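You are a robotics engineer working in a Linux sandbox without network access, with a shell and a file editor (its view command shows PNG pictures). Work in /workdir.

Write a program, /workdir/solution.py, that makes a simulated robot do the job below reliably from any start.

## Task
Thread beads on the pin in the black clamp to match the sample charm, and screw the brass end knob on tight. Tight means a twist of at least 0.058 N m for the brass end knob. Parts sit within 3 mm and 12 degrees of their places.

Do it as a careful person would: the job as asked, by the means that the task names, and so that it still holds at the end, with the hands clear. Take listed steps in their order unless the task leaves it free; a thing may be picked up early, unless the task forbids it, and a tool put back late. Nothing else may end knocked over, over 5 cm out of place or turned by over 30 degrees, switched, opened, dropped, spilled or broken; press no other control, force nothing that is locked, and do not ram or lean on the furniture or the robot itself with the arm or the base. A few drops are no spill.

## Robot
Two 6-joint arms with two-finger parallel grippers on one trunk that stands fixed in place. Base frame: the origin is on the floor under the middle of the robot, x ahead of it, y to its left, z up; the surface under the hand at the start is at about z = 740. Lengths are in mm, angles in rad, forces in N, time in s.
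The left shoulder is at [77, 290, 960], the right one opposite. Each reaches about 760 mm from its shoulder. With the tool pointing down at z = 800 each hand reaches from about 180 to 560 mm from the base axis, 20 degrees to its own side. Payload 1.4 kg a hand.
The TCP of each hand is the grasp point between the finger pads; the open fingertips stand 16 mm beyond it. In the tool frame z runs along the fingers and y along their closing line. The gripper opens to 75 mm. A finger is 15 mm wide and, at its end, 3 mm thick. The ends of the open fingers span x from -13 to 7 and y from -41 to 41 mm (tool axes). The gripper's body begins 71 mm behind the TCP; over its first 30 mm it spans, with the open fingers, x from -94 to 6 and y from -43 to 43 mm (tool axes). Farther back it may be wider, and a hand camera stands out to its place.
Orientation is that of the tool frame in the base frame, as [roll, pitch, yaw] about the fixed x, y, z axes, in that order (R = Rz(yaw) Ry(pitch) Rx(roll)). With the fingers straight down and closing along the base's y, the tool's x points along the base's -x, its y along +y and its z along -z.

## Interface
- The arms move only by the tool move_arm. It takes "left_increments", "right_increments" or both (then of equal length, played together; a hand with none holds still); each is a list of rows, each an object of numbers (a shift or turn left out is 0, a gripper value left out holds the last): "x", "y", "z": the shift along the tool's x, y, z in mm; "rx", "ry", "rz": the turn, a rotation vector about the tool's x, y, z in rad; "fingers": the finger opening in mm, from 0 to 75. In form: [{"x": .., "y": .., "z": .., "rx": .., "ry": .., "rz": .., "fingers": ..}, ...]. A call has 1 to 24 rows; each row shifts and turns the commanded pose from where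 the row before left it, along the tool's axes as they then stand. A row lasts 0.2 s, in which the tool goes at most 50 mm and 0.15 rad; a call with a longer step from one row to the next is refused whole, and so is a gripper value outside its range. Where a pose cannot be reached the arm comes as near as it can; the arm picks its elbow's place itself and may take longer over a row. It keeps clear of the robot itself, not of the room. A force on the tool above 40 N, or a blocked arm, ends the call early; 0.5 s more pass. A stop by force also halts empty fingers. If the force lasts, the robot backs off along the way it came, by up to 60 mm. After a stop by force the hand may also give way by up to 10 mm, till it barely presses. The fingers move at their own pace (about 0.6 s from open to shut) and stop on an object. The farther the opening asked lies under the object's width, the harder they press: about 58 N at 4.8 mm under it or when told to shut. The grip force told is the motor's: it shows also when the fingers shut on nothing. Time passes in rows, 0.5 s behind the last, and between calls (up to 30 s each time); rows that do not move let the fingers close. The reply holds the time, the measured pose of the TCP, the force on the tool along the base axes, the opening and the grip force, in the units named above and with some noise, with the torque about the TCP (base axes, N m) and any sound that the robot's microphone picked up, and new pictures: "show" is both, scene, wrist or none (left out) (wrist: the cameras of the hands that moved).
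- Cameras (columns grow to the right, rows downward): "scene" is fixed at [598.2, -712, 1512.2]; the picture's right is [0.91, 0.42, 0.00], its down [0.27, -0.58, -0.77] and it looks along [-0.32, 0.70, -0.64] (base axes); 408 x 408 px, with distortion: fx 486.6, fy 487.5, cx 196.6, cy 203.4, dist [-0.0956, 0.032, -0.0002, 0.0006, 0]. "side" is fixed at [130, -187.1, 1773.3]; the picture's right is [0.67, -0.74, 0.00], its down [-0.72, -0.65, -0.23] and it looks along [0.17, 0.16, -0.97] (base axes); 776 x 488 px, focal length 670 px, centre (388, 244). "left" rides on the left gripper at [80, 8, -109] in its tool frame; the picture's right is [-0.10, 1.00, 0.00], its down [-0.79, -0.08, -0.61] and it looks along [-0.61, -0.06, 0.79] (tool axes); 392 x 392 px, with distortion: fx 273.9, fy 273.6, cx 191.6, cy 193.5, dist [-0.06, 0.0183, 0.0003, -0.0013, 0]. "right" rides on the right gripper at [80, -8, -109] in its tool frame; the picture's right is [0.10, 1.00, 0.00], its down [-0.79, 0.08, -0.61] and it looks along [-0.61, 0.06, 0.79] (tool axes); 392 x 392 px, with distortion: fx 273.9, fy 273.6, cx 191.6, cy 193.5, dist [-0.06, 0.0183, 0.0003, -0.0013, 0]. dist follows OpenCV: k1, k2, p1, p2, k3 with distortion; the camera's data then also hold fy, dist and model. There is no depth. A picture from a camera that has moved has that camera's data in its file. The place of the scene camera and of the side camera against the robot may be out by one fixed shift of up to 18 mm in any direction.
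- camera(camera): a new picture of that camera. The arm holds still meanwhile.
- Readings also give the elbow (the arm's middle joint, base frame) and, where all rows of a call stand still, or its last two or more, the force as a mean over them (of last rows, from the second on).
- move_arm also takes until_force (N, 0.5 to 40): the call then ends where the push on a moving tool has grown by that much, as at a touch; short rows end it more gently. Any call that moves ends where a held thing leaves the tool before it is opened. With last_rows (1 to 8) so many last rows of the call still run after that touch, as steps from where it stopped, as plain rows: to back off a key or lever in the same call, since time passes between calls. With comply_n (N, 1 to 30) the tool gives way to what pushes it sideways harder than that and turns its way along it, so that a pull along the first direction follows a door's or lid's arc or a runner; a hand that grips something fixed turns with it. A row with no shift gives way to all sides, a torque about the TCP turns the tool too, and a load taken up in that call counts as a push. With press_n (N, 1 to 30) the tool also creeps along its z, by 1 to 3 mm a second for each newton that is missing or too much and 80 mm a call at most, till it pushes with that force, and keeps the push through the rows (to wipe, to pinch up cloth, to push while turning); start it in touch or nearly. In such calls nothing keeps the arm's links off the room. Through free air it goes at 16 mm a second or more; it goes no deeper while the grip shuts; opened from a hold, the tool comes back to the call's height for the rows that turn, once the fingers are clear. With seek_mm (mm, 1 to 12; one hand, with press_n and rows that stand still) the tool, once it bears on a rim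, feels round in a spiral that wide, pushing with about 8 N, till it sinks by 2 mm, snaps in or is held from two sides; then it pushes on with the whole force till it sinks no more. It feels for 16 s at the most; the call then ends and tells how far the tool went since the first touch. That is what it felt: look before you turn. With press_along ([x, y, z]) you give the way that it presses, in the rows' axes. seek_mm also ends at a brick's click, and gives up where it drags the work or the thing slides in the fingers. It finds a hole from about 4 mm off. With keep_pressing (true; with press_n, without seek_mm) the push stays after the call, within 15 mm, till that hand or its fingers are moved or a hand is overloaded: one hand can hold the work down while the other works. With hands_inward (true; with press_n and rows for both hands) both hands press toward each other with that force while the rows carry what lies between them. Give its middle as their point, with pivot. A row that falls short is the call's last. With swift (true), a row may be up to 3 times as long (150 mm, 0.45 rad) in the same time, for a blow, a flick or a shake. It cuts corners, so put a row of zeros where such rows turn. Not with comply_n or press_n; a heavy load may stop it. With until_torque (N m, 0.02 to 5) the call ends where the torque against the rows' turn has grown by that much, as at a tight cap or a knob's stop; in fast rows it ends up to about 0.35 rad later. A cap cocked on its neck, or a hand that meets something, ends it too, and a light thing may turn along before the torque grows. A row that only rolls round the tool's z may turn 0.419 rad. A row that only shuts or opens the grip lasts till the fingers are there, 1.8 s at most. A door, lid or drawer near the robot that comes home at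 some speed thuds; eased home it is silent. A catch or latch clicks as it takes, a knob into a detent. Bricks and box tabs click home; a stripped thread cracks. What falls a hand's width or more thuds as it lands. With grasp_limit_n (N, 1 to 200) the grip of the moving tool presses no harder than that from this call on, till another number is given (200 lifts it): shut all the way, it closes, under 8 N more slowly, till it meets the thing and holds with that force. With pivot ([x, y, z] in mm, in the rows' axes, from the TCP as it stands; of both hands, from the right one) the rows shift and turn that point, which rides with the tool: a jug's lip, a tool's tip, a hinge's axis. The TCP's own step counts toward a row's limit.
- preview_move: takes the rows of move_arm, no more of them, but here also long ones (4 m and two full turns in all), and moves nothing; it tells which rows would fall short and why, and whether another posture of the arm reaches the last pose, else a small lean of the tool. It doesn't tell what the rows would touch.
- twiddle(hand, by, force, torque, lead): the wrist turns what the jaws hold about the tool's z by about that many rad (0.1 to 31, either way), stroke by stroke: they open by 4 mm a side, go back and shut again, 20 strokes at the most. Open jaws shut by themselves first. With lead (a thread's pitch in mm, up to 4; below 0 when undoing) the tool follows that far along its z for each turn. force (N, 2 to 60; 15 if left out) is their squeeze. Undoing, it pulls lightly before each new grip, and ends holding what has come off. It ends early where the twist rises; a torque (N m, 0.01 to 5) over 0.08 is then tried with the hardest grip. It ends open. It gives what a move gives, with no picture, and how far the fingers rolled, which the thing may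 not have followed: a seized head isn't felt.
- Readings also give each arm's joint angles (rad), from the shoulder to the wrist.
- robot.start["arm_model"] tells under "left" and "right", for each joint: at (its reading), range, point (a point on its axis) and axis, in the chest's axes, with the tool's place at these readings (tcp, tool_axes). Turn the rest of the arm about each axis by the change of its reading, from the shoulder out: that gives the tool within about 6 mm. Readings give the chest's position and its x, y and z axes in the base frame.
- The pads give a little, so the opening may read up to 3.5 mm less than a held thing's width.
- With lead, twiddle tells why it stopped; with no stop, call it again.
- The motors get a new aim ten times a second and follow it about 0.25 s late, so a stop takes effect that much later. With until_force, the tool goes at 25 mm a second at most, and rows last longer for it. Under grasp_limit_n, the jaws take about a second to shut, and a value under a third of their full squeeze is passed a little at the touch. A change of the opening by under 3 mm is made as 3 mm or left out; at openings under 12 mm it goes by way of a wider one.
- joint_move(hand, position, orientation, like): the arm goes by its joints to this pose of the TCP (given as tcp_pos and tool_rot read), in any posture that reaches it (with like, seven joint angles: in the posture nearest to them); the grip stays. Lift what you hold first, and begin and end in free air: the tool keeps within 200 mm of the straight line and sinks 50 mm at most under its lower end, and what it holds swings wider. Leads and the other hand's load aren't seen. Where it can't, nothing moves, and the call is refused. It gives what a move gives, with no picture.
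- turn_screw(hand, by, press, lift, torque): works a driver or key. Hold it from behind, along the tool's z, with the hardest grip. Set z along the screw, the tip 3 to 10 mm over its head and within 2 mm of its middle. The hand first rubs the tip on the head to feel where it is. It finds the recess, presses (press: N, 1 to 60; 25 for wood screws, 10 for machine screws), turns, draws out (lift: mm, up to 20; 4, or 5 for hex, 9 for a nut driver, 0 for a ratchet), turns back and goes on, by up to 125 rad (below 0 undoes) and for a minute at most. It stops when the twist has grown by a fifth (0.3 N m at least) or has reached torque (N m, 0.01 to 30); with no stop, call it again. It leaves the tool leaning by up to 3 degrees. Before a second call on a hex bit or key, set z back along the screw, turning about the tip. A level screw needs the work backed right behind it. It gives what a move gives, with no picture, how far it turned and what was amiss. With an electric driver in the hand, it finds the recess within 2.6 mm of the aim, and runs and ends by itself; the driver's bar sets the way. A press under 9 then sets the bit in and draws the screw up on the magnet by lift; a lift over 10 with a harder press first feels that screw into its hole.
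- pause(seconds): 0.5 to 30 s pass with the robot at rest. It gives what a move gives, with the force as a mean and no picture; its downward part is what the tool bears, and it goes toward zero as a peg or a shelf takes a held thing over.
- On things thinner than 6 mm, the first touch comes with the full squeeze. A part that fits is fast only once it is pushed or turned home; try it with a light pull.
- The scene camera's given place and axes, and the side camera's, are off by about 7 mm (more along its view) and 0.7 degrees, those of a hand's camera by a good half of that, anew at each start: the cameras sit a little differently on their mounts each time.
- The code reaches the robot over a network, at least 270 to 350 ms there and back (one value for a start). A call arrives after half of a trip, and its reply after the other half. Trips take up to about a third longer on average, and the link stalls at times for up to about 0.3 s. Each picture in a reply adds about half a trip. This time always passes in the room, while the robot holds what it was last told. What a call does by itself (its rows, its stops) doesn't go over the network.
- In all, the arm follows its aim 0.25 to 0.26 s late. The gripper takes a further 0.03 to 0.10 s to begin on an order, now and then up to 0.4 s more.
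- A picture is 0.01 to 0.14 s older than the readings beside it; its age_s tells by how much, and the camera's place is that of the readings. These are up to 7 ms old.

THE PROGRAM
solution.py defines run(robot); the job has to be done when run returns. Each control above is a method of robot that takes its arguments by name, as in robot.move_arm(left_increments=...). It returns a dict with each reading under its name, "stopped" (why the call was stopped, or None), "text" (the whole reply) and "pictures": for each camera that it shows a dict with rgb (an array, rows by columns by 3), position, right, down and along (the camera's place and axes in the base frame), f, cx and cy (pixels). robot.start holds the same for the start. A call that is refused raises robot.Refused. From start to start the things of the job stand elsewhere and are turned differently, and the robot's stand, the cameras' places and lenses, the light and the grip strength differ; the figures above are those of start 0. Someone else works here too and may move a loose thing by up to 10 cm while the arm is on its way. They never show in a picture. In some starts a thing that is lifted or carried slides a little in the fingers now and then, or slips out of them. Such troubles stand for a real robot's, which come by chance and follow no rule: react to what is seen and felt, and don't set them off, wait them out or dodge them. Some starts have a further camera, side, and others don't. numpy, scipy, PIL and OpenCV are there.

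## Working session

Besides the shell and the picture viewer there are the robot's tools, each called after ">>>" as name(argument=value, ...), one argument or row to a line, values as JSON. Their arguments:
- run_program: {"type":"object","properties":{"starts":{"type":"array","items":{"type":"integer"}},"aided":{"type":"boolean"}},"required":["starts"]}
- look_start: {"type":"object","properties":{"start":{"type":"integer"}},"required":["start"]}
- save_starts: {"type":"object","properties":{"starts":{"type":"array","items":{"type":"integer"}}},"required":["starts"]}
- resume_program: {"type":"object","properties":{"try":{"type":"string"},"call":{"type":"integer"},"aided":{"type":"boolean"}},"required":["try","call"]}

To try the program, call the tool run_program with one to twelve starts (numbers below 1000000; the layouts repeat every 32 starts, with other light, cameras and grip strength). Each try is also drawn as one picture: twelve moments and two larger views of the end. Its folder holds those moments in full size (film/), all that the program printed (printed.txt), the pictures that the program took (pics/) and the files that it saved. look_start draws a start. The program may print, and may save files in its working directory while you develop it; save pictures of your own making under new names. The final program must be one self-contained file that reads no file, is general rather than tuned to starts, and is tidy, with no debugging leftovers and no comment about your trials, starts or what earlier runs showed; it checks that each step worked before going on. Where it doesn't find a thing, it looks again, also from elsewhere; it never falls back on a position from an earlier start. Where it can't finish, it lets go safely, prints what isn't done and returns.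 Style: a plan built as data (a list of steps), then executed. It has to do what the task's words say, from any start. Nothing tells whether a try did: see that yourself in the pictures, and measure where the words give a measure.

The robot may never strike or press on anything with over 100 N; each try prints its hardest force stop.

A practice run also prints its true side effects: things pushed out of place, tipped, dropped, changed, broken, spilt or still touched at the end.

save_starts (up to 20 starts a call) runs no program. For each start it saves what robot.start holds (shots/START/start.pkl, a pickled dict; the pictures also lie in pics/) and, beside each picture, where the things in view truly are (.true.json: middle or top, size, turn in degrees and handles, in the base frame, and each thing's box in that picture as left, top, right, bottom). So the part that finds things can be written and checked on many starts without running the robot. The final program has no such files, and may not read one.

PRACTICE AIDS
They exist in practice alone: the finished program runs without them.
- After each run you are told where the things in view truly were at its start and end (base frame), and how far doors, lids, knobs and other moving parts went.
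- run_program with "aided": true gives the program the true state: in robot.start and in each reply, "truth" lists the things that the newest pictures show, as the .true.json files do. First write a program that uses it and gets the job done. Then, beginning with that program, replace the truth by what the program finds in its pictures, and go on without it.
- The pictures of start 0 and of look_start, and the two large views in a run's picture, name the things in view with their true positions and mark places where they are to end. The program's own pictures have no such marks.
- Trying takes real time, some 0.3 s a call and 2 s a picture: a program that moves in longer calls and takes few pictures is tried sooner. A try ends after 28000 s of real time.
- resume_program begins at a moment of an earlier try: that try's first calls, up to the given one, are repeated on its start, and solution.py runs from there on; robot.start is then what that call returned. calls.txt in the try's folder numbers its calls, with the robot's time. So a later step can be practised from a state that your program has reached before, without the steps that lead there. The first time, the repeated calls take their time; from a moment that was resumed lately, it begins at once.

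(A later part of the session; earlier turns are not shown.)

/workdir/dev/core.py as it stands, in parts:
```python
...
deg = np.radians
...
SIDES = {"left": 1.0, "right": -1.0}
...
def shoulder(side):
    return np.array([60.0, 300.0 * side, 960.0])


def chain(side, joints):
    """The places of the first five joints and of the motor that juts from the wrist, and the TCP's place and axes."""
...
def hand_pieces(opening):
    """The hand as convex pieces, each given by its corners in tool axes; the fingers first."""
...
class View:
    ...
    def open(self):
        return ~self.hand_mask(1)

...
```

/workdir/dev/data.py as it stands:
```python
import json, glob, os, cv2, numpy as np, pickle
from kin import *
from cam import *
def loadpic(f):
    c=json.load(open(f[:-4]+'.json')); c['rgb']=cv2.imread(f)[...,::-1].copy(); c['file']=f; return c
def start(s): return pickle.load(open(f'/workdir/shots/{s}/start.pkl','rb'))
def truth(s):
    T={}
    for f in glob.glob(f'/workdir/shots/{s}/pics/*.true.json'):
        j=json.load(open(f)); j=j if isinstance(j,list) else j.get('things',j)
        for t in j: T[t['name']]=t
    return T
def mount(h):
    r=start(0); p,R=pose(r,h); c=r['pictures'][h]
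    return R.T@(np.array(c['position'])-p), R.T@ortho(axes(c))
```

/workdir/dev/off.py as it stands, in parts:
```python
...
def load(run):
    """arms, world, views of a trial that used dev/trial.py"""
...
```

>>> run_program(
  starts=[32,41,49,50,55,56,58,40],
  aided=true,
)

```text
start 32: the program ran to its end; ended at 318 s after 188 calls; force stops 0; side effects: none; picture: runs/023_start32/film.png
truly, at the start (base frame, mm): red round bead middle [217.0, 83.0, 749.0], turned -153.0 degrees; cream cube bead middle [498.0, -46.0, 748.0], turned 33.0 degrees; teal barrel bead middle [538.0, -77.0, 751.0], turned -58.0 degrees; yellow round bead middle [575.0, 92.0, 749.0], turned 38.0 degrees; blue cube bead middle [305.0, 41.0, 748.0], turned -146.0 degrees; cream round bead middle [180.0, -127.0, 749.0], turned 121.0 degrees; brass end knob middle [435.0, 24.0, 748.0], turned -98.0 degrees; charm pin middle [365.0, 20.0, 826.0], turned -90.0 degrees; teal round bead middle [335.0, 161.0, 757.0], turned -90.0 degrees; red cube bead middle [287.0, 161.0, 756.0], turned -90.0 degrees; pale bead board middle [335.0, 185.0, 747.0], turned -90.0 degrees; short bearing block middle [395.0, -532.0, 766.0], turned -90.0 degrees; bearing cap middle [395.0, -442.0, 754.0], turned -90.0 degrees; bearing cap middle [395.0, -487.0, 754.0], turned -90.0 degrees; short bearing block middle [395.0, -577.0, 766.0], turned -90.0 degrees; sample charm middle [496.0, 92.0, 825.0], turned -57.0 degrees
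truly, at the end (base frame, mm): red round bead middle [365.0, 20.0, 791.0], turned 147.0 degrees; cream cube bead middle [498.0, -46.0, 748.0], turned 33.0 degrees; teal barrel bead middle [538.0, -77.0, 751.0], turned -58.0 degrees; yellow round bead middle [575.0, 92.0, 749.0], turned 38.0 degrees; blue cube bead middle [305.0, 41.0, 748.0], turned -146.0 degrees; cream round bead middle [180.0, -127.0, 749.0], turned 121.0 degrees; brass end knob middle [435.0, 24.0, 748.0], turned -98.0 degrees; blue barrel bead middle [335.0, -121.0, 759.0], turned -90.0 degrees; dark bead board middle [335.0, -145.0, 747.0], turned -90.0 degrees; charm pin middle [365.0, 20.0, 826.0], turned -90.0 degrees; pale bead board middle [335.0, 185.0, 747.0], turned -90.0 degrees; red cube bead middle [287.0, 161.0, 756.0], turned -90.0 degrees; teal round bead middle [335.0, 161.0, 757.0], turned -90.0 degrees; bearing cap middle [395.0, -442.0, 754.0], turned -90.0 degrees; bearing cap middle [395.0, -487.0, 754.0], turned -90.0 degrees; sample charm middle [496.0, 92.0, 825.0], turned -57.0 degrees
Trouble at the step 'thread the red round bead': the right arm did not get where it was sent.
Trouble at the step 'thread the red round bead': the right arm did not get where it was sent.
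Trouble at the step 'thread the red round bead': the right arm did not get where it was sent.
Trouble at the step 'thread the red round bead': the right arm did not get where it was sent.
Trouble at the step 'thread the red round bead': the right arm did not get where it was sent.
undone ['thread the red round bead', 'thread the cream cube bead', 'thread the teal barrel bead', 'thread the gold round bead', 'thread the blue cube bead', 'thread the cream round bead', 'screw the end knob on tight', 'compare the charm with the sample', 'take the hands clear'] t=317 cpu=32

start 41: the program ran to its end; ended at 1919 s after 1096 calls; force stops 0; side effects: none; picture: runs/023_start41/film.png
truly, at the start (base frame, mm): red round bead middle [476.0, -11.0, 749.0], turned -117.0 degrees; cream cube bead middle [288.0, 201.0, 748.0], turned -133.0 degrees; teal barrel bead middle [301.0, 32.0, 751.0], turned -53.0 degrees; yellow round bead middle [267.0, -40.0, 749.0], turned -143.0 degrees; blue cube bead middle [493.0, -61.0, 748.0], turned -75.0 degrees; cream round bead middle [261.0, 32.0, 749.0], turned 13.0 degrees; brass end knob middle [602.0, -119.0, 748.0], turned -150.0 degrees; red cube bead middle [337.0, 111.0, 756.0], turned -90.0 degrees; blue barrel bead middle [385.0, -171.0, 759.0], turned -90.0 degrees; teal round bead middle [385.0, 111.0, 757.0], turned -90.0 degrees; dark bead board middle [385.0, -195.0, 747.0], turned -90.0 degrees; charm pin middle [415.0, -30.0, 826.0], turned -90.0 degrees; pale bead board middle [385.0, 135.0, 747.0], turned -90.0 degrees; sample charm middle [553.0, -8.0, 825.0], turned -71.0 degrees; bearing cap middle [445.0, -492.0, 754.0], turned -90.0 degrees
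truly, at the end (base frame, mm): red round bead middle [416.0, -30.0, 791.0], turned -120.0 degrees; cream cube bead middle [414.0, -30.0, 809.0], turned -67.0 degrees; teal barrel bead middle [415.0, -29.0, 828.0], turned -49.0 degrees; yellow round bead middle [414.0, -30.0, 848.0], turned -160.0 degrees; blue cube bead middle [414.0, -30.0, 866.0], turned -121.0 degrees; cream round bead middle [414.0, -30.0, 883.0], turned -10.0 degrees; brass end knob middle [415.0, -30.0, 901.0], turned 46.0 degrees; bearing cap middle [445.0, -492.0, 754.0], turned -90.0 degrees; bearing cap middle [445.0, -537.0, 754.0], turned -90.0 degrees; dark bead board middle [385.0, -195.0, 747.0], turned -90.0 degrees; blue barrel bead middle [385.0, -171.0, 759.0], turned -90.0 degrees; short bearing block middle [445.0, -582.0, 766.0], turned -90.0 degrees; red cube bead middle [337.0, 111.0, 756.0], turned -90.0 degrees; pale bead board middle [385.0, 135.0, 747.0], turned -90.0 degrees; short bearing block middle [445.0, -627.0, 766.0], turned -90.0 degrees; teal round bead middle [385.0, 111.0, 757.0], turned -90.0 degrees
undone [] t=1919 cpu=76

start 49: the program ran to its end; ended at 2301 s after 1336 calls; force stops 0; side effects: none; picture: runs/023_start49/film.png
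truly, at the start (base frame, mm): red round bead middle [662.0, -74.0, 749.0], turned -8.0 degrees; cream cube bead middle [421.0, -29.0, 748.0], turned -34.0 degrees; teal barrel bead middle [527.0, -277.0, 751.0], turned 59.0 degrees; yellow round bead middle [455.0, 21.0, 749.0], turned 78.0 degrees; blue cube bead middle [509.0, 223.0, 748.0], turned -121.0 degrees; cream round bead middle [624.0, -24.0, 749.0], turned -137.0 degrees; brass end knob middle [395.0, -237.0, 748.0], turned -46.0 degrees; red cube bead middle [487.0, 111.0, 756.0], turned -90.0 degrees; blue barrel bead middle [535.0, -171.0, 759.0], turned -90.0 degrees; dark bead board middle [535.0, -195.0, 747.0], turned -90.0 degrees; teal round bead middle [535.0, 111.0, 757.0], turned -90.0 degrees; pale bead board middle [535.0, 135.0, 747.0], turned -90.0 degrees; charm pin middle [565.0, -30.0, 826.0], turned -90.0 degrees
truly, at the end (base frame, mm): red round bead middle [565.0, -30.0, 791.0], turned 30.0 degrees; cream cube bead middle [565.0, -29.0, 809.0], turned -42.0 degrees; teal barrel bead middle [565.0, -29.0, 828.0], turned 97.0 degrees; yellow round bead middle [565.0, -29.0, 848.0], turned 66.0 degrees; blue cube bead middle [565.0, -29.0, 866.0], turned 179.0 degrees; cream round bead middle [565.0, -30.0, 883.0], turned -78.0 degrees; brass end knob middle [565.0, -30.0, 901.0], turned -127.0 degrees; dark bead board middle [535.0, -195.0, 747.0], turned -90.0 degrees; blue barrel bead middle [535.0, -171.0, 759.0], turned -90.0 degrees; bearing cap middle [595.0, -492.0, 754.0], turned -90.0 degrees; red cube bead middle [487.0, 111.0, 756.0], turned -90.0 degrees; bearing cap middle [595.0, -537.0, 754.0], turned -90.0 degrees
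undone [] t=2301 cpu=60

start 50: the program ran to its end; ended at 2005 s after 1202 calls; force stops 0; side effects: none; picture: runs/023_start50/film.png
truly, at the start (base frame, mm): red round bead middle [432.0, -3.0, 749.0], turned 39.0 degrees; cream cube bead middle [399.0, -101.0, 748.0], turned 39.0 degrees; teal barrel bead middle [611.0, -42.0, 751.0], turned 79.0 degrees; yellow round bead middle [612.0, -84.0, 749.0], turned 131.0 degrees; blue cube bead middle [353.0, -146.0, 748.0], turned 101.0 degrees; cream round bead middle [456.0, -354.0, 749.0], turned -136.0 degrees; brass end knob middle [491.0, -125.0, 749.0], turned -21.0 degrees; blue barrel bead middle [485.0, -221.0, 759.0], turned -90.0 degrees; red cube bead middle [437.0, 61.0, 756.0], turned -90.0 degrees; dark bead board middle [485.0, -245.0, 747.0], turned -90.0 degrees; charm pin middle [515.0, -80.0, 826.0], turned -90.0 degrees; teal round bead middle [485.0, 61.0, 757.0], turned -90.0 degrees; pale bead board middle [485.0, 85.0, 747.0], turned -90.0 degrees; sample charm middle [654.0, 44.0, 825.0], turned -67.0 degrees
truly, at the end (base frame, mm): red round bead middle [516.0, -79.0, 791.0], turned 44.0 degrees; cream cube bead middle [516.0, -80.0, 809.0], turned 62.0 degrees; teal barrel bead middle [516.0, -79.0, 828.0], turned 69.0 degrees; yellow round bead middle [515.0, -80.0, 848.0], turned 116.0 degrees; blue cube bead middle [514.0, -80.0, 866.0], turned 149.0 degrees; cream round bead middle [514.0, -80.0, 883.0], turned -65.0 degrees; brass end knob middle [495.0, -122.0, 749.0], turned -9.0 degrees; blue barrel bead middle [485.0, -221.0, 759.0], turned -90.0 degrees; dark bead board middle [485.0, -245.0, 747.0], turned -90.0 degrees; bearing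 cap middle [545.0, -542.0, 754.0], turned -90.0 degrees; bearing cap middle [545.0, -587.0, 754.0], turned -90.0 degrees; charm pin middle [515.0, -80.0, 826.0], turned -90.0 degrees
Trouble at the step 'screw the end knob on tight': the fingers did not close on the gold part as they should.
Trouble at the step 'screw the end knob on tight': the fingers did not close on the gold part as they should.
Trouble at the step 'screw the end knob on tight': the fingers did not close on the gold part as they should.
Trouble at the step 'screw the end knob on tight': the fingers did not close on the gold part as they should.
Trouble at the step 'screw the end knob on tight': the fingers did not close on the gold part as they should.
undone ['screw the end knob on tight', 'compare the charm with the sample', 'take the hands clear'] t=2005 cpu=107

start 55: the program ran to its end; ended at 2228 s after 1331 calls; force stops 0; side effects: bead cream round on the floor; picture: runs/023_start55/film.png
truly, at the start (base frame, mm): red round bead middle [430.0, 107.0, 750.0], turned 140.0 degrees; cream cube bead middle [567.0, 299.0, 748.0], turned -51.0 degrees; teal barrel bead middle [400.0, 35.0, 751.0], turned -166.0 degrees; yellow round bead middle [357.0, 172.0, 749.0], turned 150.0 degrees; blue cube bead middle [406.0, 163.0, 748.0], turned 64.0 degrees; cream round bead middle [317.0, 55.0, 749.0], turned 155.0 degrees; brass end knob middle [562.0, 181.0, 748.0], turned 123.0 degrees; red cube bead middle [387.0, 261.0, 756.0], turned -90.0 degrees; teal round bead middle [435.0, 261.0, 757.0], turned -90.0 degrees; pale bead board middle [435.0, 285.0, 747.0], turned -90.0 degrees; blue barrel bead middle [435.0, -21.0, 759.0], turned -90.0 degrees;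 dark bead board middle [435.0, -45.0, 747.0], turned -90.0 degrees; charm pin middle [465.0, 120.0, 826.0], turned -90.0 degrees; sample charm middle [616.0, 84.0, 825.0], turned -72.0 degrees
truly, at the end (base frame, mm): red round bead middle [465.0, 121.0, 791.0], turned 53.0 degrees; cream cube bead middle [465.0, 120.0, 809.0], turned -148.0 degrees; teal barrel bead middle [465.0, 120.0, 828.0], turned 176.0 degrees; yellow round bead middle [465.0, 120.0, 848.0], turned 102.0 degrees; blue cube bead middle [465.0, 121.0, 866.0], turned 38.0 degrees; brass end knob middle [562.0, 181.0, 748.0], turned 123.0 degrees; red cube bead middle [387.0, 261.0, 756.0], turned -90.0 degrees; teal round bead middle [435.0, 261.0, 757.0], turned -90.0 degrees; pale bead board middle [435.0, 285.0, 747.0], turned -90.0 degrees; short bearing block middle [495.0, -432.0, 766.0], turned -90.0 degrees; bearing cap middle [495.0, -387.0, 754.0], turned -90.0 degrees; bearing cap middle [495.0, -342.0, 754.0], turned -90.0 degrees; short bearing block middle [495.0, -477.0, 766.0], turned -90.0 degrees; tall bearing block middle [495.0, -522.0, 771.0], turned -90.0 degrees; tall bearing block middle [495.0, -567.0, 771.0], turned -90.0 degrees; charm pin middle [465.0, 120.0, 826.0], turned -90.0 degrees
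Trouble at the step 'thread the red round bead': the fingers did not close on the red part as they should.
Trouble at the step 'thread the cream round bead': the bead is not on the pin.
Trouble at the step 'thread the cream round bead': no cream round part is to be found.
Trouble at the step 'thread the cream round bead': no cream round part is to be found.
Trouble at the step 'thread the cream round bead': no cream round part is to be found.
Trouble at the step 'thread the cream round bead': no cream round part is to be found.
undone ['thread the cream round bead', 'screw the end knob on tight', 'compare the charm with the sample', 'take the hands clear'] t=2228 cpu=118

start 56: the program ran to its end; ended at 1915 s after 1175 calls; force stops 0; side effects: none; picture: runs/023_start56/film.png
truly, at the start (base frame, mm): red round bead middle [313.0, -35.0, 749.0], turned -106.0 degrees; cream cube bead middle [332.0, 259.0, 748.0], turned 162.0 degrees; teal barrel bead middle [386.0, -64.0, 751.0], turned -29.0 degrees; yellow round bead middle [457.0, 278.0, 749.0], turned -44.0 degrees; blue cube bead middle [204.0, 183.0, 748.0], turned 74.0 degrees; cream round bead middle [183.0, 98.0, 749.0], turned -171.0 degrees; brass end knob middle [479.0, -46.0, 748.0], turned -90.0 degrees; charm pin middle [365.0, 20.0, 826.0], turned -90.0 degrees; teal round bead middle [335.0, 161.0, 757.0], turned -90.0 degrees; red cube bead middle [287.0, 161.0, 756.0], turned -90.0 degrees; blue barrel bead middle [335.0, -121.0, 759.0], turned -90.0 degrees; dark bead board middle [335.0, -145.0, 747.0], turned -90.0 degrees; pale bead board middle [335.0, 185.0, 747.0], turned -90.0 degrees; sample charm middle [477.0, 172.0, 825.0], turned -110.0 degrees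; bearing cap middle [395.0, -442.0, 754.0], turned -90.0 degrees; bearing cap middle [395.0, -487.0, 754.0], turned -90.0 degrees
truly, at the end (base frame, mm): red round bead middle [365.0, 21.0, 791.0], turned -151.0 degrees; cream cube bead middle [365.0, 21.0, 809.0], turned 129.0 degrees; teal barrel bead middle [365.0, 21.0, 828.0], turned -104.0 degrees; yellow round bead middle [365.0, 21.0, 848.0], turned 103.0 degrees; blue cube bead middle [365.0, 21.0, 866.0], turned -105.0 degrees; cream round bead middle [183.0, 88.0, 749.0], turned -168.0 degrees; brass end knob middle [479.0, -46.0, 748.0], turned -90.0 degrees; bearing cap middle [395.0, -442.0, 754.0], turned -90.0 degrees; bearing cap middle [395.0, -487.0, 754.0], turned -90.0 degrees; short bearing block middle [395.0, -532.0, 766.0], turned -90.0 degrees; pale bead board middle [335.0, 185.0, 747.0], turned -90.0 degrees; short bearing block middle [395.0, -577.0, 766.0], turned -90.0 degrees; red cube bead middle [287.0, 161.0, 756.0], turned -90.0 degrees; teal round bead middle [335.0, 161.0, 757.0], turned -90.0 degrees; tall bearing block middle [395.0, -622.0, 771.0], turned -90.0 degrees; dark bead board middle [335.0, -145.0, 747.0], turned -90.0 degrees
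Trouble at the step 'thread the blue cube bead': the blue part is no longer where it was.
Trouble at the step 'thread the blue cube bead': the pin does not go into the hole.
Trouble at the step 'thread the blue cube bead': the left hand finds no place to look from.
Trouble at the step 'thread the cream round bead': the cream part is no longer where it was.
Trouble at the step 'thread the cream round bead': the cream part is no longer where it was.
Trouble at the step 'thread the cream round bead': the cream part is no longer where it was.
Trouble at the step 'thread the cream round bead': the cream part is no longer where it was.
Trouble at the step 'thread the cream round bead': the cream part is no longer where it was.
undone ['thread the cream round bead', 'screw the end knob on tight', 'compare the charm with the sample', 'take the hands clear'] t=1915 cpu=132

start 58: the program ran to its end; ended at 2098 s after 1235 calls; force stops 0; side effects: none; picture: runs/023_start58/film.png
truly, at the start (base frame, mm): red round bead middle [377.0, 58.0, 749.0], turned 76.0 degrees; cream cube bead middle [576.0, 49.0, 748.0], turned 131.0 degrees; teal barrel bead middle [373.0, -79.0, 751.0], turned -116.0 degrees; yellow round bead middle [399.0, 108.0, 749.0], turned -89.0 degrees; blue cube bead middle [307.0, 60.0, 748.0], turned 33.0 degrees; cream round bead middle [359.0, -30.0, 749.0], turned -78.0 degrees; brass end knob middle [602.0, -85.0, 748.0], turned 110.0 degrees; red cube bead middle [387.0, 211.0, 756.0], turned -90.0 degrees; charm pin middle [465.0, 70.0, 826.0], turned -90.0 degrees; teal round bead middle [435.0, 211.0, 757.0], turned -90.0 degrees; pale bead board middle [435.0, 235.0, 747.0], turned -90.0 degrees; short bearing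 block middle [495.0, -482.0, 766.0], turned -90.0 degrees; short bearing block middle [495.0, -527.0, 766.0], turned -90.0 degrees; bearing cap middle [495.0, -437.0, 754.0], turned -90.0 degrees; bearing cap middle [495.0, -392.0, 754.0], turned -90.0 degrees; tall bearing block middle [495.0, -572.0, 771.0], turned -90.0 degrees
truly, at the end (base frame, mm): red round bead middle [464.0, 71.0, 791.0], turned 96.0 degrees; cream cube bead middle [466.0, 71.0, 809.0], turned 77.0 degrees; teal barrel bead middle [465.0, 69.0, 828.0], turned -134.0 degrees; yellow round bead middle [464.0, 70.0, 848.0], turned -129.0 degrees; blue cube bead middle [464.0, 71.0, 866.0], turned 26.0 degrees; cream round bead middle [464.0, 71.0, 883.0], turned -102.0 degrees; brass end knob middle [465.0, 70.0, 901.0], turned 60.0 degrees; red cube bead middle [387.0, 211.0, 756.0], turned -90.0 degrees; bearing cap middle [495.0, -392.0, 754.0], turned -90.0 degrees; pale bead board middle [435.0, 235.0, 747.0], turned -90.0 degrees; bearing cap middle [495.0, -437.0, 754.0], turned -90.0 degrees; teal round bead middle [435.0, 211.0, 757.0], turned -90.0 degrees; short bearing block middle [495.0, -482.0, 766.0], turned -90.0 degrees; short bearing block middle [495.0, -527.0, 766.0], turned -90.0 degrees; tall bearing block middle [495.0, -572.0, 771.0], turned -90.0 degrees; tall bearing block middle [495.0, -617.0, 771.0], turned -90.0 degrees
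Trouble at the step 'thread the cream cube bead': the cream part is no longer where it was.
undone [] t=2098 cpu=92

start 40: the program ran to its end; ended at 2079 s after 1203 calls; force stops 0; side effects: none; picture: runs/023_start40/film.png
truly, at the start (base frame, mm): red round bead middle [327.0, -240.0, 749.0], turned 175.0 degrees; cream cube bead middle [524.0, -59.0, 748.0], turned -44.0 degrees; teal barrel bead middle [573.0, -145.0, 751.0], turned 104.0 degrees; yellow round bead middle [533.0, 22.0, 749.0], turned -7.0 degrees; blue cube bead middle [351.0, 51.0, 748.0], turned -141.0 degrees; cream round bead middle [624.0, -149.0, 749.0], turned 66.0 degrees; brass end knob middle [282.0, -122.0, 748.0], turned -28.0 degrees; red cube bead middle [387.0, 111.0, 756.0], turned -90.0 degrees; blue barrel bead middle [435.0, -171.0, 759.0], turned -90.0 degrees; charm pin middle [465.0, -30.0, 826.0], turned -90.0 degrees; teal round bead middle [435.0, 111.0, 757.0], turned -90.0 degrees; dark bead board middle [435.0, -195.0, 747.0], turned -90.0 degrees; pale bead board middle [435.0, 135.0, 747.0], turned -90.0 degrees; sample charm middle [598.0, -32.0, 825.0], turned -113.0 degrees
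truly, at the end (base frame, mm): red round bead middle [465.0, -30.0, 791.0], turned -158.0 degrees; cream cube bead middle [464.0, -30.0, 809.0], turned -27.0 degrees; teal barrel bead middle [464.0, -30.0, 828.0], turned 167.0 degrees; yellow round bead middle [464.0, -30.0, 848.0], turned -43.0 degrees; blue cube bead middle [464.0, -30.0, 866.0], turned -119.0 degrees; cream round bead middle [464.0, -30.0, 883.0], turned 118.0 degrees; brass end knob middle [465.0, -30.0, 901.0], turned -178.0 degrees; bearing cap middle [495.0, -492.0, 754.0], turned -90.0 degrees; dark bead board middle [435.0, -195.0, 747.0], turned -90.0 degrees; blue barrel bead middle [435.0, -171.0, 759.0], turned -90.0 degrees; bearing cap middle [495.0, -537.0, 754.0], turned -90.0 degrees; red cube bead middle [387.0, 111.0, 756.0], turned -90.0 degrees; short bearing block middle [495.0, -582.0, 766.0], turned -90.0 degrees; pale bead board middle [435.0, 135.0, 747.0], turned -90.0 degrees; teal round bead middle [435.0, 111.0, 757.0], turned -90.0 degrees; short bearing block middle [495.0, -627.0, 766.0], turned -90.0 degrees
undone [] t=2079 cpu=68
```

```bash
cd /workdir; sed -n '/== make_way/,$p' runs/023_start32/say.txt | cut -c1-200 | head -70; python - <<'E'
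import pickle,numpy as np
np.set_printoptions(precision=1,suppress=True,linewidth=200)
L=pickle.load(open('runs/023_start32/log.pkl','rb'))
for s in L['sent']:
    lag=np.degrees(s['command']-s['after'])
    if s['t']>235 : print('%.0f'%s['t'],s['arm'][0],s['rows'],np.degrees(s['before']),np.degrees(s['after']),lag,s['force'])
E
```

```text
== make_way  t=108 pic=30
== inspect blue t=108 pic=30
identify left blue cube [302.65  38.76 748.03] tilt 0 fault 0.21 [0.36 0.52 0.25]
== inspect gold t=123 pic=33
identify left gold knob [432.27  22.77 746.21] tilt 0 fault 0.10 [0.82 0.89 1.13]
identify left gold knob [432.56  23.34 746.28] tilt 0 fault 0.11 [0.62 0.64 1.77 1.23 0.98 0.91 0.47]
== thread red round t=165 pic=40
== inspect red t=165 pic=40
identify left red round [214.93  79.42 749.4 ] tilt 0 fault 0.17 [0.65 1.3  0.73]
== pick red round left [-50.  -4.] open 35 cost 2.4 t=182 pic=43 [214.93  79.42 749.4 ] ('red round bead', [217.0, 83.0, 749.0], -153.0, 0)
 sight [-0.41  1.41 -0.09] fill 0.71 fault 0.16
 sight [-0.07 -1.56  0.08] fill 0.65 fault 0.14
 sight [ 0.23  0.17 -0.  ] fill 0.70 fault 0.14
 touch 3.2 [-1.35  0.71  0.83] [-1.0, 2.09, 8.31]
 sight [-1.28  2.88 -0.  ] fill 0.68 fault 0.10
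 sight [ 0.35  0.33 -0.18] fill 0.66 fault 0.13
 at True [ 0.71  0.04 -0.91]
 width 19.8 16.5
 hold [ 0.65  0.   10.35] [-0.48 -0.25 -0.33] fault 0.23 0.24
== set_on_pin   t=216 pic=49
 hold [ 0.17 -0.25 10.02] [-0.17  0.14 -0.1 ] fault 0.23 0.23
  pin left [ 1.22  0.08 -0.24] clarity 1.38
  pin right [ 0.43 -3.55 -5.49] clarity 0.98
 measure far 1.04 high 0.64 score 0.73 tip [366.38  20.47 900.06] miss [ 0.11  3.9  17.9 ]
 hold [-0.   -0.1   9.91] [ 0.15 -0.07  0.09] fault 0.09 0.09
  pin left [ 1.38  2.09 -1.16] clarity 1.10
  pin right [ 0.02 -0.04  0.05] clarity 1.05
 measure far 1.07 high 1.01 score 0.69 tip [366.92  21.39 899.05] miss [-0.52 -0.18 10.21]
 hold [ 0.14 -0.17 10.01] [-0. -0. -0.] fault 0.09 0.09
  pin left [ 0.5   1.16 -0.57] clarity 1.07
  pin right [ 0.04 -0.16 -0.05] clarity 1.04
 measure far -0.83 high 0.09 score 0.73 tip [366.18  20.91 898.96] miss [ 0.7  -1.2   8.88]
 hold [ 0.14 -0.17 10.01] [ 0. -0.  0.] fault 0.09 0.09
  pin left [ 1.72  2.49 -1.4 ] clarity 1.03
  pin right [-0.01  0.03 -0.07] clarity 1.07
 measure far -0.22 high -0.28 score 0.73 tip [365.94  20.81 899.24] miss [ 0.84 -1.12  8.79]
 hold [ 0.15 -0.17 10.01] [0. 0. 0.] fault 0.09 0.09
  pin left [ 1.6   2.08 -1.22] clarity 1.10
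  pin right [-0.02  0.07 -0.01] clarity 1.12
 measure far 0.13 high -0.15 score 0.76 tip [366.08  20.87 899.39] miss [ 0.61 -0.6   8.8 ]
 hold [ 0.15 -0.17 10.01] [-0. -0. -0.] fault 0.09 0.09
  pin left [ 1.86  2.43 -1.42] clarity 1.11
  pin right [0.01 0.05 0.19] clarity 1.11
 measure far 0.91 high 0.31 score 0.69 tip [366.67  21.56 899.08] miss [ 0.22 -0.47  8.94]
 hold [ 0.15 -0.17 10.01] [-0. -0. -0.] fault 0.09 0.09
  pin left [  2.4    5.36 -15.59] clarity 1.06
  pin right [ -0.09   1.39 -11.16] clarity 0.98
 measure far 1.42 high 0.44 score 0.70 tip [366.35  23.69 898.64] miss [-0.8  -0.88 -9.6 ]
 SUNK True 10.0 [0.13 0.55 9.6 ] [-2.61, 3.01, -0.08]
TROUBLE thread the red round bead the right arm did not get where it was sent
== recover  t=262 pic=63
SOUND heard: thud
== thread red round t=277 pic=63
TROUBLE thread the red round bead the right arm did not get where it was sent
== recover  t=280 pic=63
== thread red round t=289 pic=63
TROUBLE thread the red round bead the right arm did not get where it was sent
== recover  t=291 pic=63
== thread red round t=299 pic=63
TROUBLE thread the red round bead the right arm did not get where it was sent
== recover  t=301 pic=63
== thread red round t=308 pic=63
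TROUBLE thread the red round bead the right arm did not get where it was sent
== recover  t=310 pic=63
END ['thread the red round bead', 'thread the cream cube bead', 'thread the teal barrel bead', 'thread the gold round bead', 'thread the blue cube bead', 'thread the cream round bead', 'screw the end 
235 l 4 [-49.5  41.6 -30.2  -8.1   3.3 -64.5] [-49.5  41.9 -30.   -8.2   3.3 -66.4] [ 0.3  1.5 -0.2  0.1  0.  -0.9] [-1.91, 1.69, 0.57]
238 l 4 [-49.4  41.9 -30.2  -8.2   3.4 -66.5] [-49.4  41.9 -30.1  -8.2   3.3 -66.2] [ 0.4  1.2 -0.1 -0.   0.1  0.9] [-2.17, 2.22, 0.12]
240 l 4 [-49.4  41.9 -30.1  -8.2   3.3 -66.2] [-49.3  42.2 -30.3  -8.    3.3 -66.5] [ 0.3  1.   0.2 -0.2  0.1 -0.7] [-3.41, 2.7, -0.35]
241 l 4 [-49.3  42.2 -30.3  -8.    3.3 -66.5] [-49.5  42.1 -30.3  -8.1   3.3 -67.1] [-0.2  0.1 -0.   0.1  0.  -1. ] [0.71, -0.88, 0.84]
244 l 4 [-49.5  42.  -30.1  -8.3   3.4 -67.2] [-49.6  42.1 -30.2  -8.1   3.3 -66.7] [-0.3 -0.1  0.1 -0.2  0.1  1.3] [-0.27, 0.78, -0.55]
247 l 4 [-49.5  42.1 -30.2  -8.2   3.4 -66.8] [-49.6  42.1 -30.2  -8.1   3.4 -66.2] [-0.3 -0.   0.  -0.   0.1  0.9] [0.54, 0.19, 0.21]
250 l 4 [-49.6  42.  -30.1  -8.2   3.5 -66.3] [-49.7  42.1 -30.2  -8.1   3.3 -66.1] [-0.3 -0.1  0.  -0.1  0.1  0.9] [0.41, -0.02, 0.17]
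252 l 4 [-49.7  42.1 -30.2  -8.1   3.3 -66.1] [-49.6  42.  -30.1  -8.2   3.3 -66.5] [-0.1  0.1 -0.1  0.1  0.1 -0.6] [0.61, -0.8, 0.48]
255 l 6 [-49.5  42.  -30.1  -8.3   3.5 -66.5] [-49.5  43.6 -30.2  -8.    3.4 -66.3] [ 0.   1.1  0.1 -0.3  0.1 -0.2] [-2.01, 2.2, 0.15]
256 l 4 [-49.5  43.6 -30.2  -8.    3.4 -66.3] [-49.5  44.9 -30.1  -7.9   3.4 -66.3] [ 0.   1.3 -0.1 -0.  -0.  -0. ] [-2.61, 3.01, -0.08]
262 r 24 [ 86.8  -7.2  43.4 -63.7 -62.1 -59.7] [ 83.  -47.2  61.3 -38.1 -58.7 -55.6] [ 0.  -0.  -0.1 -0.1 -0.1  0.3] None
269 l 2 [-49.5  44.9 -30.2  -8.    3.3 -66.3] [-49.5  44.8 -30.   -8.1   3.3 -66.3] [ 0.   0.1 -0.2  0.2 -0.  -0. ] [-0.52, 0.25, -0.03]
275 l 23 [-49.5  44.8 -30.   -8.1   3.3 -66.3] [20.  -1.3  5.3 -8.2 -0.3  0.1] [ 0.3  0.4 -1.4  1.  -0.5 -0.8] [-2.24, -1.71, -3.46]
277 r 15 [ 83.1 -46.9  61.2 -38.  -58.8 -55.8] [ 80.  -46.3  60.7 -38.1 -57.7 -53.9] [ 0.1  0.1 -0.1  0.5 -0.  -0.5] None
280 r 15 [ 80.  -46.3  60.7 -38.1 -57.7 -53.9] [ 79.9 -46.3  60.7 -38.1 -57.7 -54. ] [-0.1  0.1 -0.   0.   0.1  0.1] None
287 l 2 [20.  -1.3  5.1 -8.2 -0.2  0.1] [20.  -1.3  5.1 -8.2 -0.2  0.1] [0. 0. 0. 0. 0. 0.] [0.0, -0.31, -0.25]
289 r 15 [ 80.  -46.3  60.8 -38.1 -57.7 -53.8] [ 79.9 -46.5  60.7 -38.1 -57.6 -53.9] [-0.   0.2 -0.   0.  -0.1 -0.2] None
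291 r 15 [ 79.9 -46.5  60.7 -38.1 -57.6 -53.9] [ 79.6 -46.5  60.7 -38.  -57.6 -54. ] [ 0.   0.1 -0.   0.1 -0.1 -0.2] None
299 r 15 [ 79.6 -46.4  60.7 -37.9 -57.7 -54.1] [ 79.6 -46.7  60.7 -38.  -57.7 -54. ] [-0.   0.1 -0.   0.1 -0.  -0.1] None
301 r 15 [ 79.6 -46.7  60.7 -38.  -57.7 -54. ] [ 79.6 -46.5  60.6 -37.9 -57.6 -54.2] [-0.1 -0.2  0.1 -0.1  0.   0.2] None
308 r 15 [ 79.6 -46.5  60.6 -37.9 -57.6 -54.2] [ 79.2 -46.5  60.6 -38.  -57.6 -54. ] [-0.   0.2 -0.1  0.2 -0.1 -0.3] None
310 r 15 [ 79.2 -46.5  60.6 -38.  -57.6 -54. ] [ 78.8 -46.4  60.6 -38.1 -57.6 -53.9] [-0.  -0.1  0.1  0.   0.   0.1] None
317 r 15 [ 78.9 -46.4  60.6 -38.1 -57.6 -53.9] [ 78.6 -46.4  60.6 -38.  -57.6 -54. ] [-0.   0.  -0.   0.1 -0.  -0.2] None
```

```bash
cd /workdir/dev; cat > t83.py <<'E'
from off import *
from core import *
j=deg([80,-46.3,60.7,-38.1,-57.7,-54]); l,p,a=chain(-1,j); print(np.array(l),p,a[:,2])
R=[]
for f in glob.glob('/workdir/runs/02[03]_*/log.pkl')+glob.glob('/workdir/runs/01[3-9]_*/log.pkl'):
    if '023_start32' in f: continue
    for s in pickle.load(open(f,'rb')).get('sent',[]):
        side=SIDES[s['arm']]; l,p,a=chain(side,s['after'])
        pts=p+np.vstack(hand_pieces(75))@a.T
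        R.append(np.r_[np.degrees(s['after'])*(side,1,1,1,side,side),np.linalg.norm((l[4]-shoulder(side))[:2]),np.linalg.norm((pts-shoulder(side))[:,:2],axis=1).min(),pts[:,0].min()])
R=np.array(R); print(len(R)); print(np.percentile(R,[0,0.02,0.1,1,50,99,99.9,100],axis=0).round(0))
l,p,a=chain(-1,j);pts=p+np.vstack(hand_pieces(75))@a.T; print(np.linalg.norm((l[4]-shoulder(-1))[:2]),np.linalg.norm((pts-shoulder(-1))[:,:2],axis=1).min(),pts[:,0].min())
E
python t83.py
```

```text
[[  60.   -300.    960.  ]
 [  63.47 -280.3   960.  ]
 [  30.33 -468.27 1142.39]
 [  74.13 -219.88 1139.58]
 [  79.29 -190.58 1071.82]
 [  88.36 -139.18 1094.73]] [ 203.18 -187.92  952.51] [ 0.87  0.06 -0.49]
17504
[[ -86.  -59.  -62. -132.  -56. -114.   91.   31.   36.]
 [ -82.  -41.  -61. -130.  -54. -112.  157.   72.   43.]
 [ -77.  -22.  -61. -126.  -47. -110.  195.   79.   73.]
 [ -62.   -4.  -53. -113.  -39.  -75.  230.  118.  118.]
 [ -32.   41.  -21.  -36.   -9.  -22.  461.  353.  340.]
 [  20.   69.   59.   -6.   35.   76.  550.  465.  507.]
 [  21.   78.   66.   -2.   53.  107.  573.  492.  527.]
 [  22.   79.   69.   -0.   65.  115.  575.  510.  530.]]
111.10507665882098 65.80210435748182 30.121245001551557
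```

```bash
cd /workdir; sed -n '/== seat_knob/,$p' runs/023_start50/say.txt | cut -c1-200 | head -64; echo; echo 55; grep -n "TROUBLE\|^== \|SOUND\|STOPPED" runs/023_start55/say.txt | cut -c1-190 | head -50
```

```text
== seat_knob  t=1201 pic=212
== inspect gold t=1201 pic=212
identify right gold knob [ 491.39 -122.88  747.44] tilt 48 fault 0.12 [0.95 0.6  0.56]
identify right gold knob [ 491.02 -122.87  747.69] tilt 37 fault 0.13 [0.83 0.77 0.73 0.96 1.28 0.62 1.6 ]
== pick gold knob right [414.03  44.  ] open 31 cost 2.6 t=1227 pic=219 [ 491.02 -122.87  747.69] ('brass end knob', [491.0, -125.0, 749.0], -21.0, 135)
 sight [0.01 0.33 0.08] fill 0.81 fault 0.12
 sight [0.55 0.54 0.25] fill 0.79 fault 0.14
 sight [0.42 0.51 0.28] fill 0.81 fault 0.15
 touch 3.0 [ 1.37 -2.89  1.06] [-4.59, -1.74, 8.12]
 sight [ -8.21 -15.13  -0.02] fill 0.73 fault 0.18
 sight [-1.02  0.7   0.87] fill 0.69 fault 0.28
 at True [-0.53  1.94  2.45]
 sight [-0.17  0.16  0.57] fill 0.69 fault 0.27
 at True [0.12 0.96 2.01]
 sight [-0.4   0.23 -0.35] fill 0.67 fault 0.32
 at False [-0.1   0.97  1.76]
 sight [ 0.24 -0.18 -0.3 ] fill 0.68 fault 0.29
 at True [0.45 0.55 1.55]
 width 0.0 9.4
TROUBLE screw the end knob on tight the fingers did not close on the gold part as they should
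== recover  t=1303 pic=227
== seat_knob  t=1319 pic=227
 knob on pin? (np.float64(-6.144144756708022e-05), np.float64(0.03823021414743152))
== inspect gold t=1327 pic=229
identify right gold knob [ 491.94 -122.6   748.5 ] tilt 87 fault 0.26 [1.78 1.13 1.48]
identify right gold knob [ 493.19 -121.15  746.99] tilt 135 fault 0.12 [2.64 0.83 1.41 1.9  1.03 0.43 0.36]
== pick gold knob right [38. 48.] open 31 cost 6.1 t=1360 pic=236 [ 493.19 -121.15  746.99] ('brass end knob', [492.0, -124.0, 749.0], -25.0, 135)
 sight [0.3  2.07 0.61] fill 0.79 fault 0.13
 sight [ 0.08 -0.62 -0.15] fill 0.78 fault 0.19
 sight [0.67 0.24 0.38] fill 0.75 fault 0.15
 touch 8.7 [-1.93 -2.66  6.53] [-5.56, -3.92, 11.03]
 sight [-31.76 -29.25  -0.06] fill 0.67 fault 0.15
 sight [ 0.78 -0.96 -0.03] fill 0.42 fault 0.42
 at True [-0.85 -0.73  0.71]
 sight [-0.21  0.19 -0.74] fill 0.46 fault 0.32
 at True [-0.76  0.71  0.47]
 sight [ 0.05 -0.08 -0.17] fill 0.46 fault 0.35
 at True [-0.31  0.23  0.41]
 width 0.0 0.2
TROUBLE screw the end knob on tight the fingers did not close on the gold part as they should
== recover  t=1413 pic=243
== seat_knob  t=1429 pic=243
 knob on pin? (np.float64(-4.694816506849519e-06), np.float64(0.03350347525298562))
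== inspect gold t=1437 pic=245
== inspect gold t=1492 pic=259
identify right gold knob [ 492.91 -122.11  746.91] tilt 61 fault 0.19 [0.63 0.23 0.49]
identify right gold knob [ 493.29 -122.1   747.44] tilt 136 fault 0.14 [1.03 0.78 0.92 0.55 1.33 1.17 0.82]
== pick gold knob right [46.29 44.  ] open 31 cost 3.7 t=1522 pic=266 [ 493.29 -122.1   747.44] ('brass end knob', [492.0, -124.0, 749.0], -25.0, 135)
 sight [-1.38  0.53 -0.14] fill 0.80 fault 0.13
 sight [1.12 0.63 0.42] fill 0.81 fault 0.13
 sight [0.71 0.2  0.27] fill 0.76 fault 0.17
 touch 7.0 [ 0.37 -1.95  5.01] [-3.32, -2.25, 7.24]
 sight [-18.18 -22.66  -0.03] fill 0.74 fault 0.16
 sight [-1.28  1.01 -0.02] fill 0.52 fault 0.36
 at False [-0.82  2.17  1.81]
 sight [-0.49  0.42  0.14] fill 0.57 fault 0.36
 at False [-0.14  1.34  2.21]
 sight [-0.43  0.36 -0.02] fill 0.53 fault 0.37
 at False [-0.63  0.85  1.94]
 sight [ 0.07 -0.05  0.16] fill 0.58 fault 0.36
 at False [0.61 0.48 1.93]
 width 0.0 16.1
TROUBLE screw the end knob on tight the fingers did not close on the gold part as they should
== recover  t=1633 pic=274

55
1:== get_ready  t=0 pic=0
2:== survey  t=2 pic=0
3:== read_sample  t=86 pic=26
6:== make_way  t=106 pic=30
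7:== inspect blue t=106 pic=30
9:== inspect red t=122 pic=33
12:== thread red round t=155 pic=40
13:== inspect red t=155 pic=40
16:== pick red round right [365.98  48.  ] open 35 cost 4.2 t=191 pic=47 [426.79 105.58 747.91] ('red round bead', [430.0, 107.0, 750.0], 140.0, 41)
27:TROUBLE thread the red round bead the fingers did not close on the red part as they should
28:== recover  t=266 pic=53
29:== thread red round t=284 pic=53
31:== inspect red t=290 pic=55
34:== pick red round left [ 3.31 48.  ] open 35 cost 2.1 t=327 pic=62 [421.51 100.58 747.32] ('red round bead', [424.0, 102.0, 750.0], 87.0, 74)
46:== put_down  t=381 pic=69
49:== inspect red t=412 pic=70
52:== pick red round left [272.82  28.  ] open 35 cost 1.1 t=439 pic=77 [270.92 218.27 750.19] ('red round bead', [274.0, 221.0, 750.0], 20.0, 137)
64:== put_down  t=476 pic=84
67:== inspect red t=502 pic=85
69:== pick red round left [-60.  16.] open 35 cost 0.1 t=514 pic=88 [299.72 -31.51 748.57] ('red round bead', [302.0, -29.0, 749.0], 57.0, 180)
81:== set_on_pin   t=567 pic=95
109:== thread cream cube t=630 pic=109
110:== inspect cream t=630 pic=109
112:== inspect cream t=643 pic=112
114:== pick cream cube left [40. 16.] open 30 cost 0.9 t=657 pic=115 [564.52 297.53 745.27] ('cream cube bead', [567.0, 299.0, 748.0], -51.0, 0)
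130:== set_on_pin   t=756 pic=124
149:== thread teal barrel t=837 pic=134
150:== inspect teal t=837 pic=134
152:== pick teal barrel left [-35.  20.] open 29 cost 0.0 t=849 pic=137 [396.94  33.64 749.99] ('teal barrel bead', [400.0, 35.0, 751.0], -166.0, 0)
164:== set_on_pin   t=911 pic=144
179:== thread gold round t=957 pic=152
180:== inspect gold t=957 pic=152
182:== pick gold round left [-20.  20.] open 35 cost 0.3 t=975 pic=155 [354.29 169.81 747.4 ] ('yellow round bead', [357.0, 172.0, 749.0], 150.0, 0)
192:== set_on_pin   t=1012 pic=161
207:== thread blue cube t=1059 pic=169
208:== inspect blue t=1059 pic=169
210:== pick blue cube left [333.  40.] open 30 cost 1.0 t=1071 pic=172 [402.52 160.8  745.89] ('blue cube bead', [406.0, 163.0, 748.0], 64.0, 0)
222:== set_on_pin   t=1116 pic=179
253:== thread cream round t=1214 pic=195
254:== inspect cream t=1214 pic=195
256:== pick cream round left [-50.  16.] open 35 cost 0.1 t=1226 pic=198 [313.82  53.04 748.97] ('cream round bead', [317.0, 55.0, 749.0], 155.0, 0)
266:== set_on_pin   t=1264 pic=204
373:SOUND heard: thud
374:SOUND heard: thud, thud
376:TROUBLE thread the cream round bead the bead is not on the pin
377:== recover  t=1565 pic=256
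378:== thread cream round t=1573 pic=256
380:TROUBLE thread the cream round bead no cream round part is to be found
381:== recover  t=1734 pic=300
382:== thread cream round t=1744 pic=300
```

```bash
cd /workdir/dev; cat > t84.py <<'E'
import re,glob,numpy as np
def nums(s): return [float(x) for x in re.findall(r'-?\d+\.?\d*',s)]
R=[]
for f in sorted(glob.glob('/workdir/runs/02[03]_*/say.txt')):
    t=open(f).read()
    for m in re.finditer(r'== pick (\w+) (\w+) (\w+) \[(.*?)\](.*?)\n(.*?)(?=\n== |\Z)',t,re.S):
        L=m.group(6).split('\n'); k=[i for i,l in enumerate(L) if l.startswith(' touch')]
        if not k: continue
        k=k[0]; yaw,p=nums(m.group(4)); s=nums(L[k+1])[:3] if L[k+1].startswith(' sight') else [np.nan]*3
        al=s[0]*np.cos(np.radians(yaw))+s[1]*np.sin(np.radians(yaw))
        h=[nums(l)[:6] for l in L if l.startswith(' hold')]
        pre=np.sum([nums(l)[:3] for l in L[:k] if l.startswith(' sight')],0)
        R.append((p,f.split('/')[3][4:],m.group(2),m.group(3)[0],nums(L[k])[0],round(al,1),'pre',round(pre[0]*np.cos(np.radians(yaw))+pre[1]*np.sin(np.radians(yaw)),1),round(pre[2],1),h[0][3:] if h else 'FAIL'))
for p in sorted(set(r[0] for r in R)):
    x=[r for r in R if r[0]==p]
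    print(p,len(x),'touch',[r[4] for r in x][:14],'along',[r[5] for r in x][:14])
for r in sorted(R):
    if r[0]>=40 or r[-1]=='FAIL': print(*r)
E
python t84.py | sed 's/np.float64//g; s/[()]//g'
```

```text
-24.0 1 touch [-0.3] along [-0.7]
-20.0 3 touch [0.0, 1.9, 4.2] along [2.6, 5.0, 5.5]
-16.0 1 touch [0.8] along [-0.6]
-12.0 2 touch [0.9, 1.4] along [-1.8, 5.0]
-8.0 2 touch [2.5, -0.3] along [-2.2, -1.3]
-4.0 1 touch [3.2] along [-3.0]
12.0 2 touch [1.4, -0.4] along [-3.1, -0.2]
16.0 14 touch [-0.1, -0.3, 0.2, -1.6, 1.6, 1.1, 0.7, 0.5, -0.7, -3.8, -0.9, 0.2, -1.2, -0.5] along [-1.6, -1.0, -0.4, 0.6, -2.5, -1.8, -1.1, -1.9, -0.8, 4.0, 0.0, -2.2, -0.8, -0.5]
20.0 15 touch [-0.9, -0.3, 0.6, 0.3, -0.7, -0.7, 0.9, 0.1, 2.6, 2.9, -2.5, -0.2, -0.4, 1.0] along [-0.5, -1.2, 0.5, -0.8, 0.0, -0.4, -2.5, -1.0, -4.5, -4.6, 2.3, -1.0, -0.5, -2.2]
24.0 14 touch [-0.5, 0.1, 0.1, -0.5, 0.0, 0.3, 0.9, 0.9, -2.2, 1.6, 2.2, 0.1, 2.0, 1.8] along [-0.6, -0.9, 0.4, -0.6, -0.6, -2.0, -2.8, -2.9, 2.1, -3.5, -4.2, -1.3, -4.2, -3.4]
28.0 17 touch [-1.6, -2.6, -0.3, -1.2, 0.6, -1.0, 2.6, 0.2, 0.5, 1.9, -2.0, -0.0, 0.1, 1.5] along [2.7, 3.0, -0.9, 1.1, -1.4, 0.1, -5.2, -1.8, -2.3, -4.4, 1.1, -1.6, -1.9, -3.5]
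32.0 16 touch [0.0, -1.9, -0.5, -1.5, 0.4, 0.3, -0.9, -0.8, -1.0, -0.1, 0.1, -0.2, 0.8, 0.1] along [-1.4, 2.0, -1.7, 1.1, -2.5, -4.0, 1.1, -0.0, -0.1, -0.2, -1.9, -0.1, -2.3, -0.9]
36.0 13 touch [-0.4, 0.3, -0.4, 0.2, -0.5, -0.6, 0.2, 1.0, -0.4, -1.4, -0.1, 0.9, 0.4] along [-1.9, -1.4, -0.1, -0.9, -1.5, 0.9, -2.8, -4.6, -2.1, 0.4, -1.7, -3.8, 0.5]
40.0 10 touch [0.6, 0.1, -2.2, -1.2, -0.3, -1.5, -0.6, -0.7, -1.5, 0.5] along [-3.5, -3.1, 4.2, 0.8, -2.1, 2.3, -0.4, -0.1, 0.6, -4.5]
44.0 12 touch [0.9, -0.4, -0.4, 0.1, -0.8, -0.0, 1.8, 3.0, 7.0, 3.7, -0.8, -1.1] along [-8.1, -2.0, -3.7, -1.4, 0.5, -2.0, -3.1, -17.1, -28.9, -17.7, 0.8, -5.4]
48.0 6 touch [-3.2, -0.9, 8.7, 9.4, -1.0, -0.8] along [-0.5, 0.4, -43.0, -46.4, 3.6, -4.6]
-20.0 start56 round l 1.9 5.0 pre 2.6 0.3 FAIL
-20.0 start56 round r 4.2 5.5 pre 1.8 0.1 FAIL
-16.0 start0 round r 0.8 -0.6 pre 3.0 0.2 FAIL
-12.0 start56 round l 1.4 5.0 pre 0.5 0.2 FAIL
40.0 start49 barrel r -0.3 -2.1 pre -6.7 -1.4 [0.1, 0.11, 0.06]
40.0 start49 cube r -1.2 0.8 pre -0.9 -0.2 [-0.13, -0.19, -0.07]
40.0 start49 knob r -0.7 -0.1 pre -0.7 -0.2 [0.47, 0.16, 0.28]
40.0 start49 round r -2.2 4.2 pre -4.2 -1.1 [0.12, 0.04, 0.07]
40.0 start49 round r -1.5 2.3 pre -3.1 -0.8 [-0.32, -0.03, -0.2]
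40.0 start49 round r -0.6 -0.4 pre -0.7 -0.2 [-0.47, 0.01, -0.3]
40.0 start5 knob r 0.1 -3.1 pre -0.8 -0.3 [-0.21, -0.09, -0.13]
40.0 start5 round r 0.6 -3.5 pre -1.6 -0.5 [-0.26, -0.04, -0.18]
40.0 start55 cube l -1.5 0.6 pre -1.7 -0.5 [-0.06, -0.24, -0.05]
40.0 start58 knob r 0.5 -4.5 pre -3.8 -1.0 [0.1, 0.01, 0.06]
44.0 start0 cube l 0.9 -8.1 pre 2.5 0.9 [-0.94, 1.54, -0.54]
44.0 start11 round r -0.4 -2.0 pre -0.3 -0.0 [0.86, 0.18, 0.55]
44.0 start41 cube r 0.1 -1.4 pre -1.8 -0.5 [-0.12, 0.16, -0.09]
44.0 start49 cube l -0.0 -2.0 pre -1.6 -0.5 [-0.12, -0.39, -0.1]
44.0 start49 round l -0.8 0.5 pre -3.4 -1.0 [0.09, 0.17, 0.07]
44.0 start5 cube l -0.4 -3.7 pre -0.9 -0.3 [-0.83, -0.04, -0.54]
44.0 start50 barrel r 1.8 -3.1 pre -1.6 -0.6 [-0.14, -0.11, -0.08]
44.0 start50 knob r 3.0 -17.1 pre 1.7 0.6 FAIL
44.0 start50 knob r 3.7 -17.7 pre 2.4 0.8 FAIL
44.0 start50 knob r 7.0 -28.9 pre 1.3 0.6 FAIL
44.0 start56 cube r -0.8 0.8 pre -0.2 -0.0 [-0.33, 1.06, -0.25]
44.0 start58 cube l -1.1 -5.4 pre 2.0 0.6 [-0.86, 0.52, -0.52]
48.0 start0 knob r -3.2 -0.5 pre 5.7 2.4 FAIL
48.0 start1 round r -0.9 0.4 pre -0.8 -0.5 [0.23, 0.01, 0.15]
48.0 start50 knob r 8.7 -43.0 pre 1.9 0.8 FAIL
48.0 start50 knob r 9.4 -46.4 pre 1.1 0.5 FAIL
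48.0 start55 round l -0.8 -4.6 pre -1.9 -0.8 [0.51, 0.06, 0.37]
48.0 start55 round r -1.0 3.6 pre -3.4 -1.2 FAIL
```

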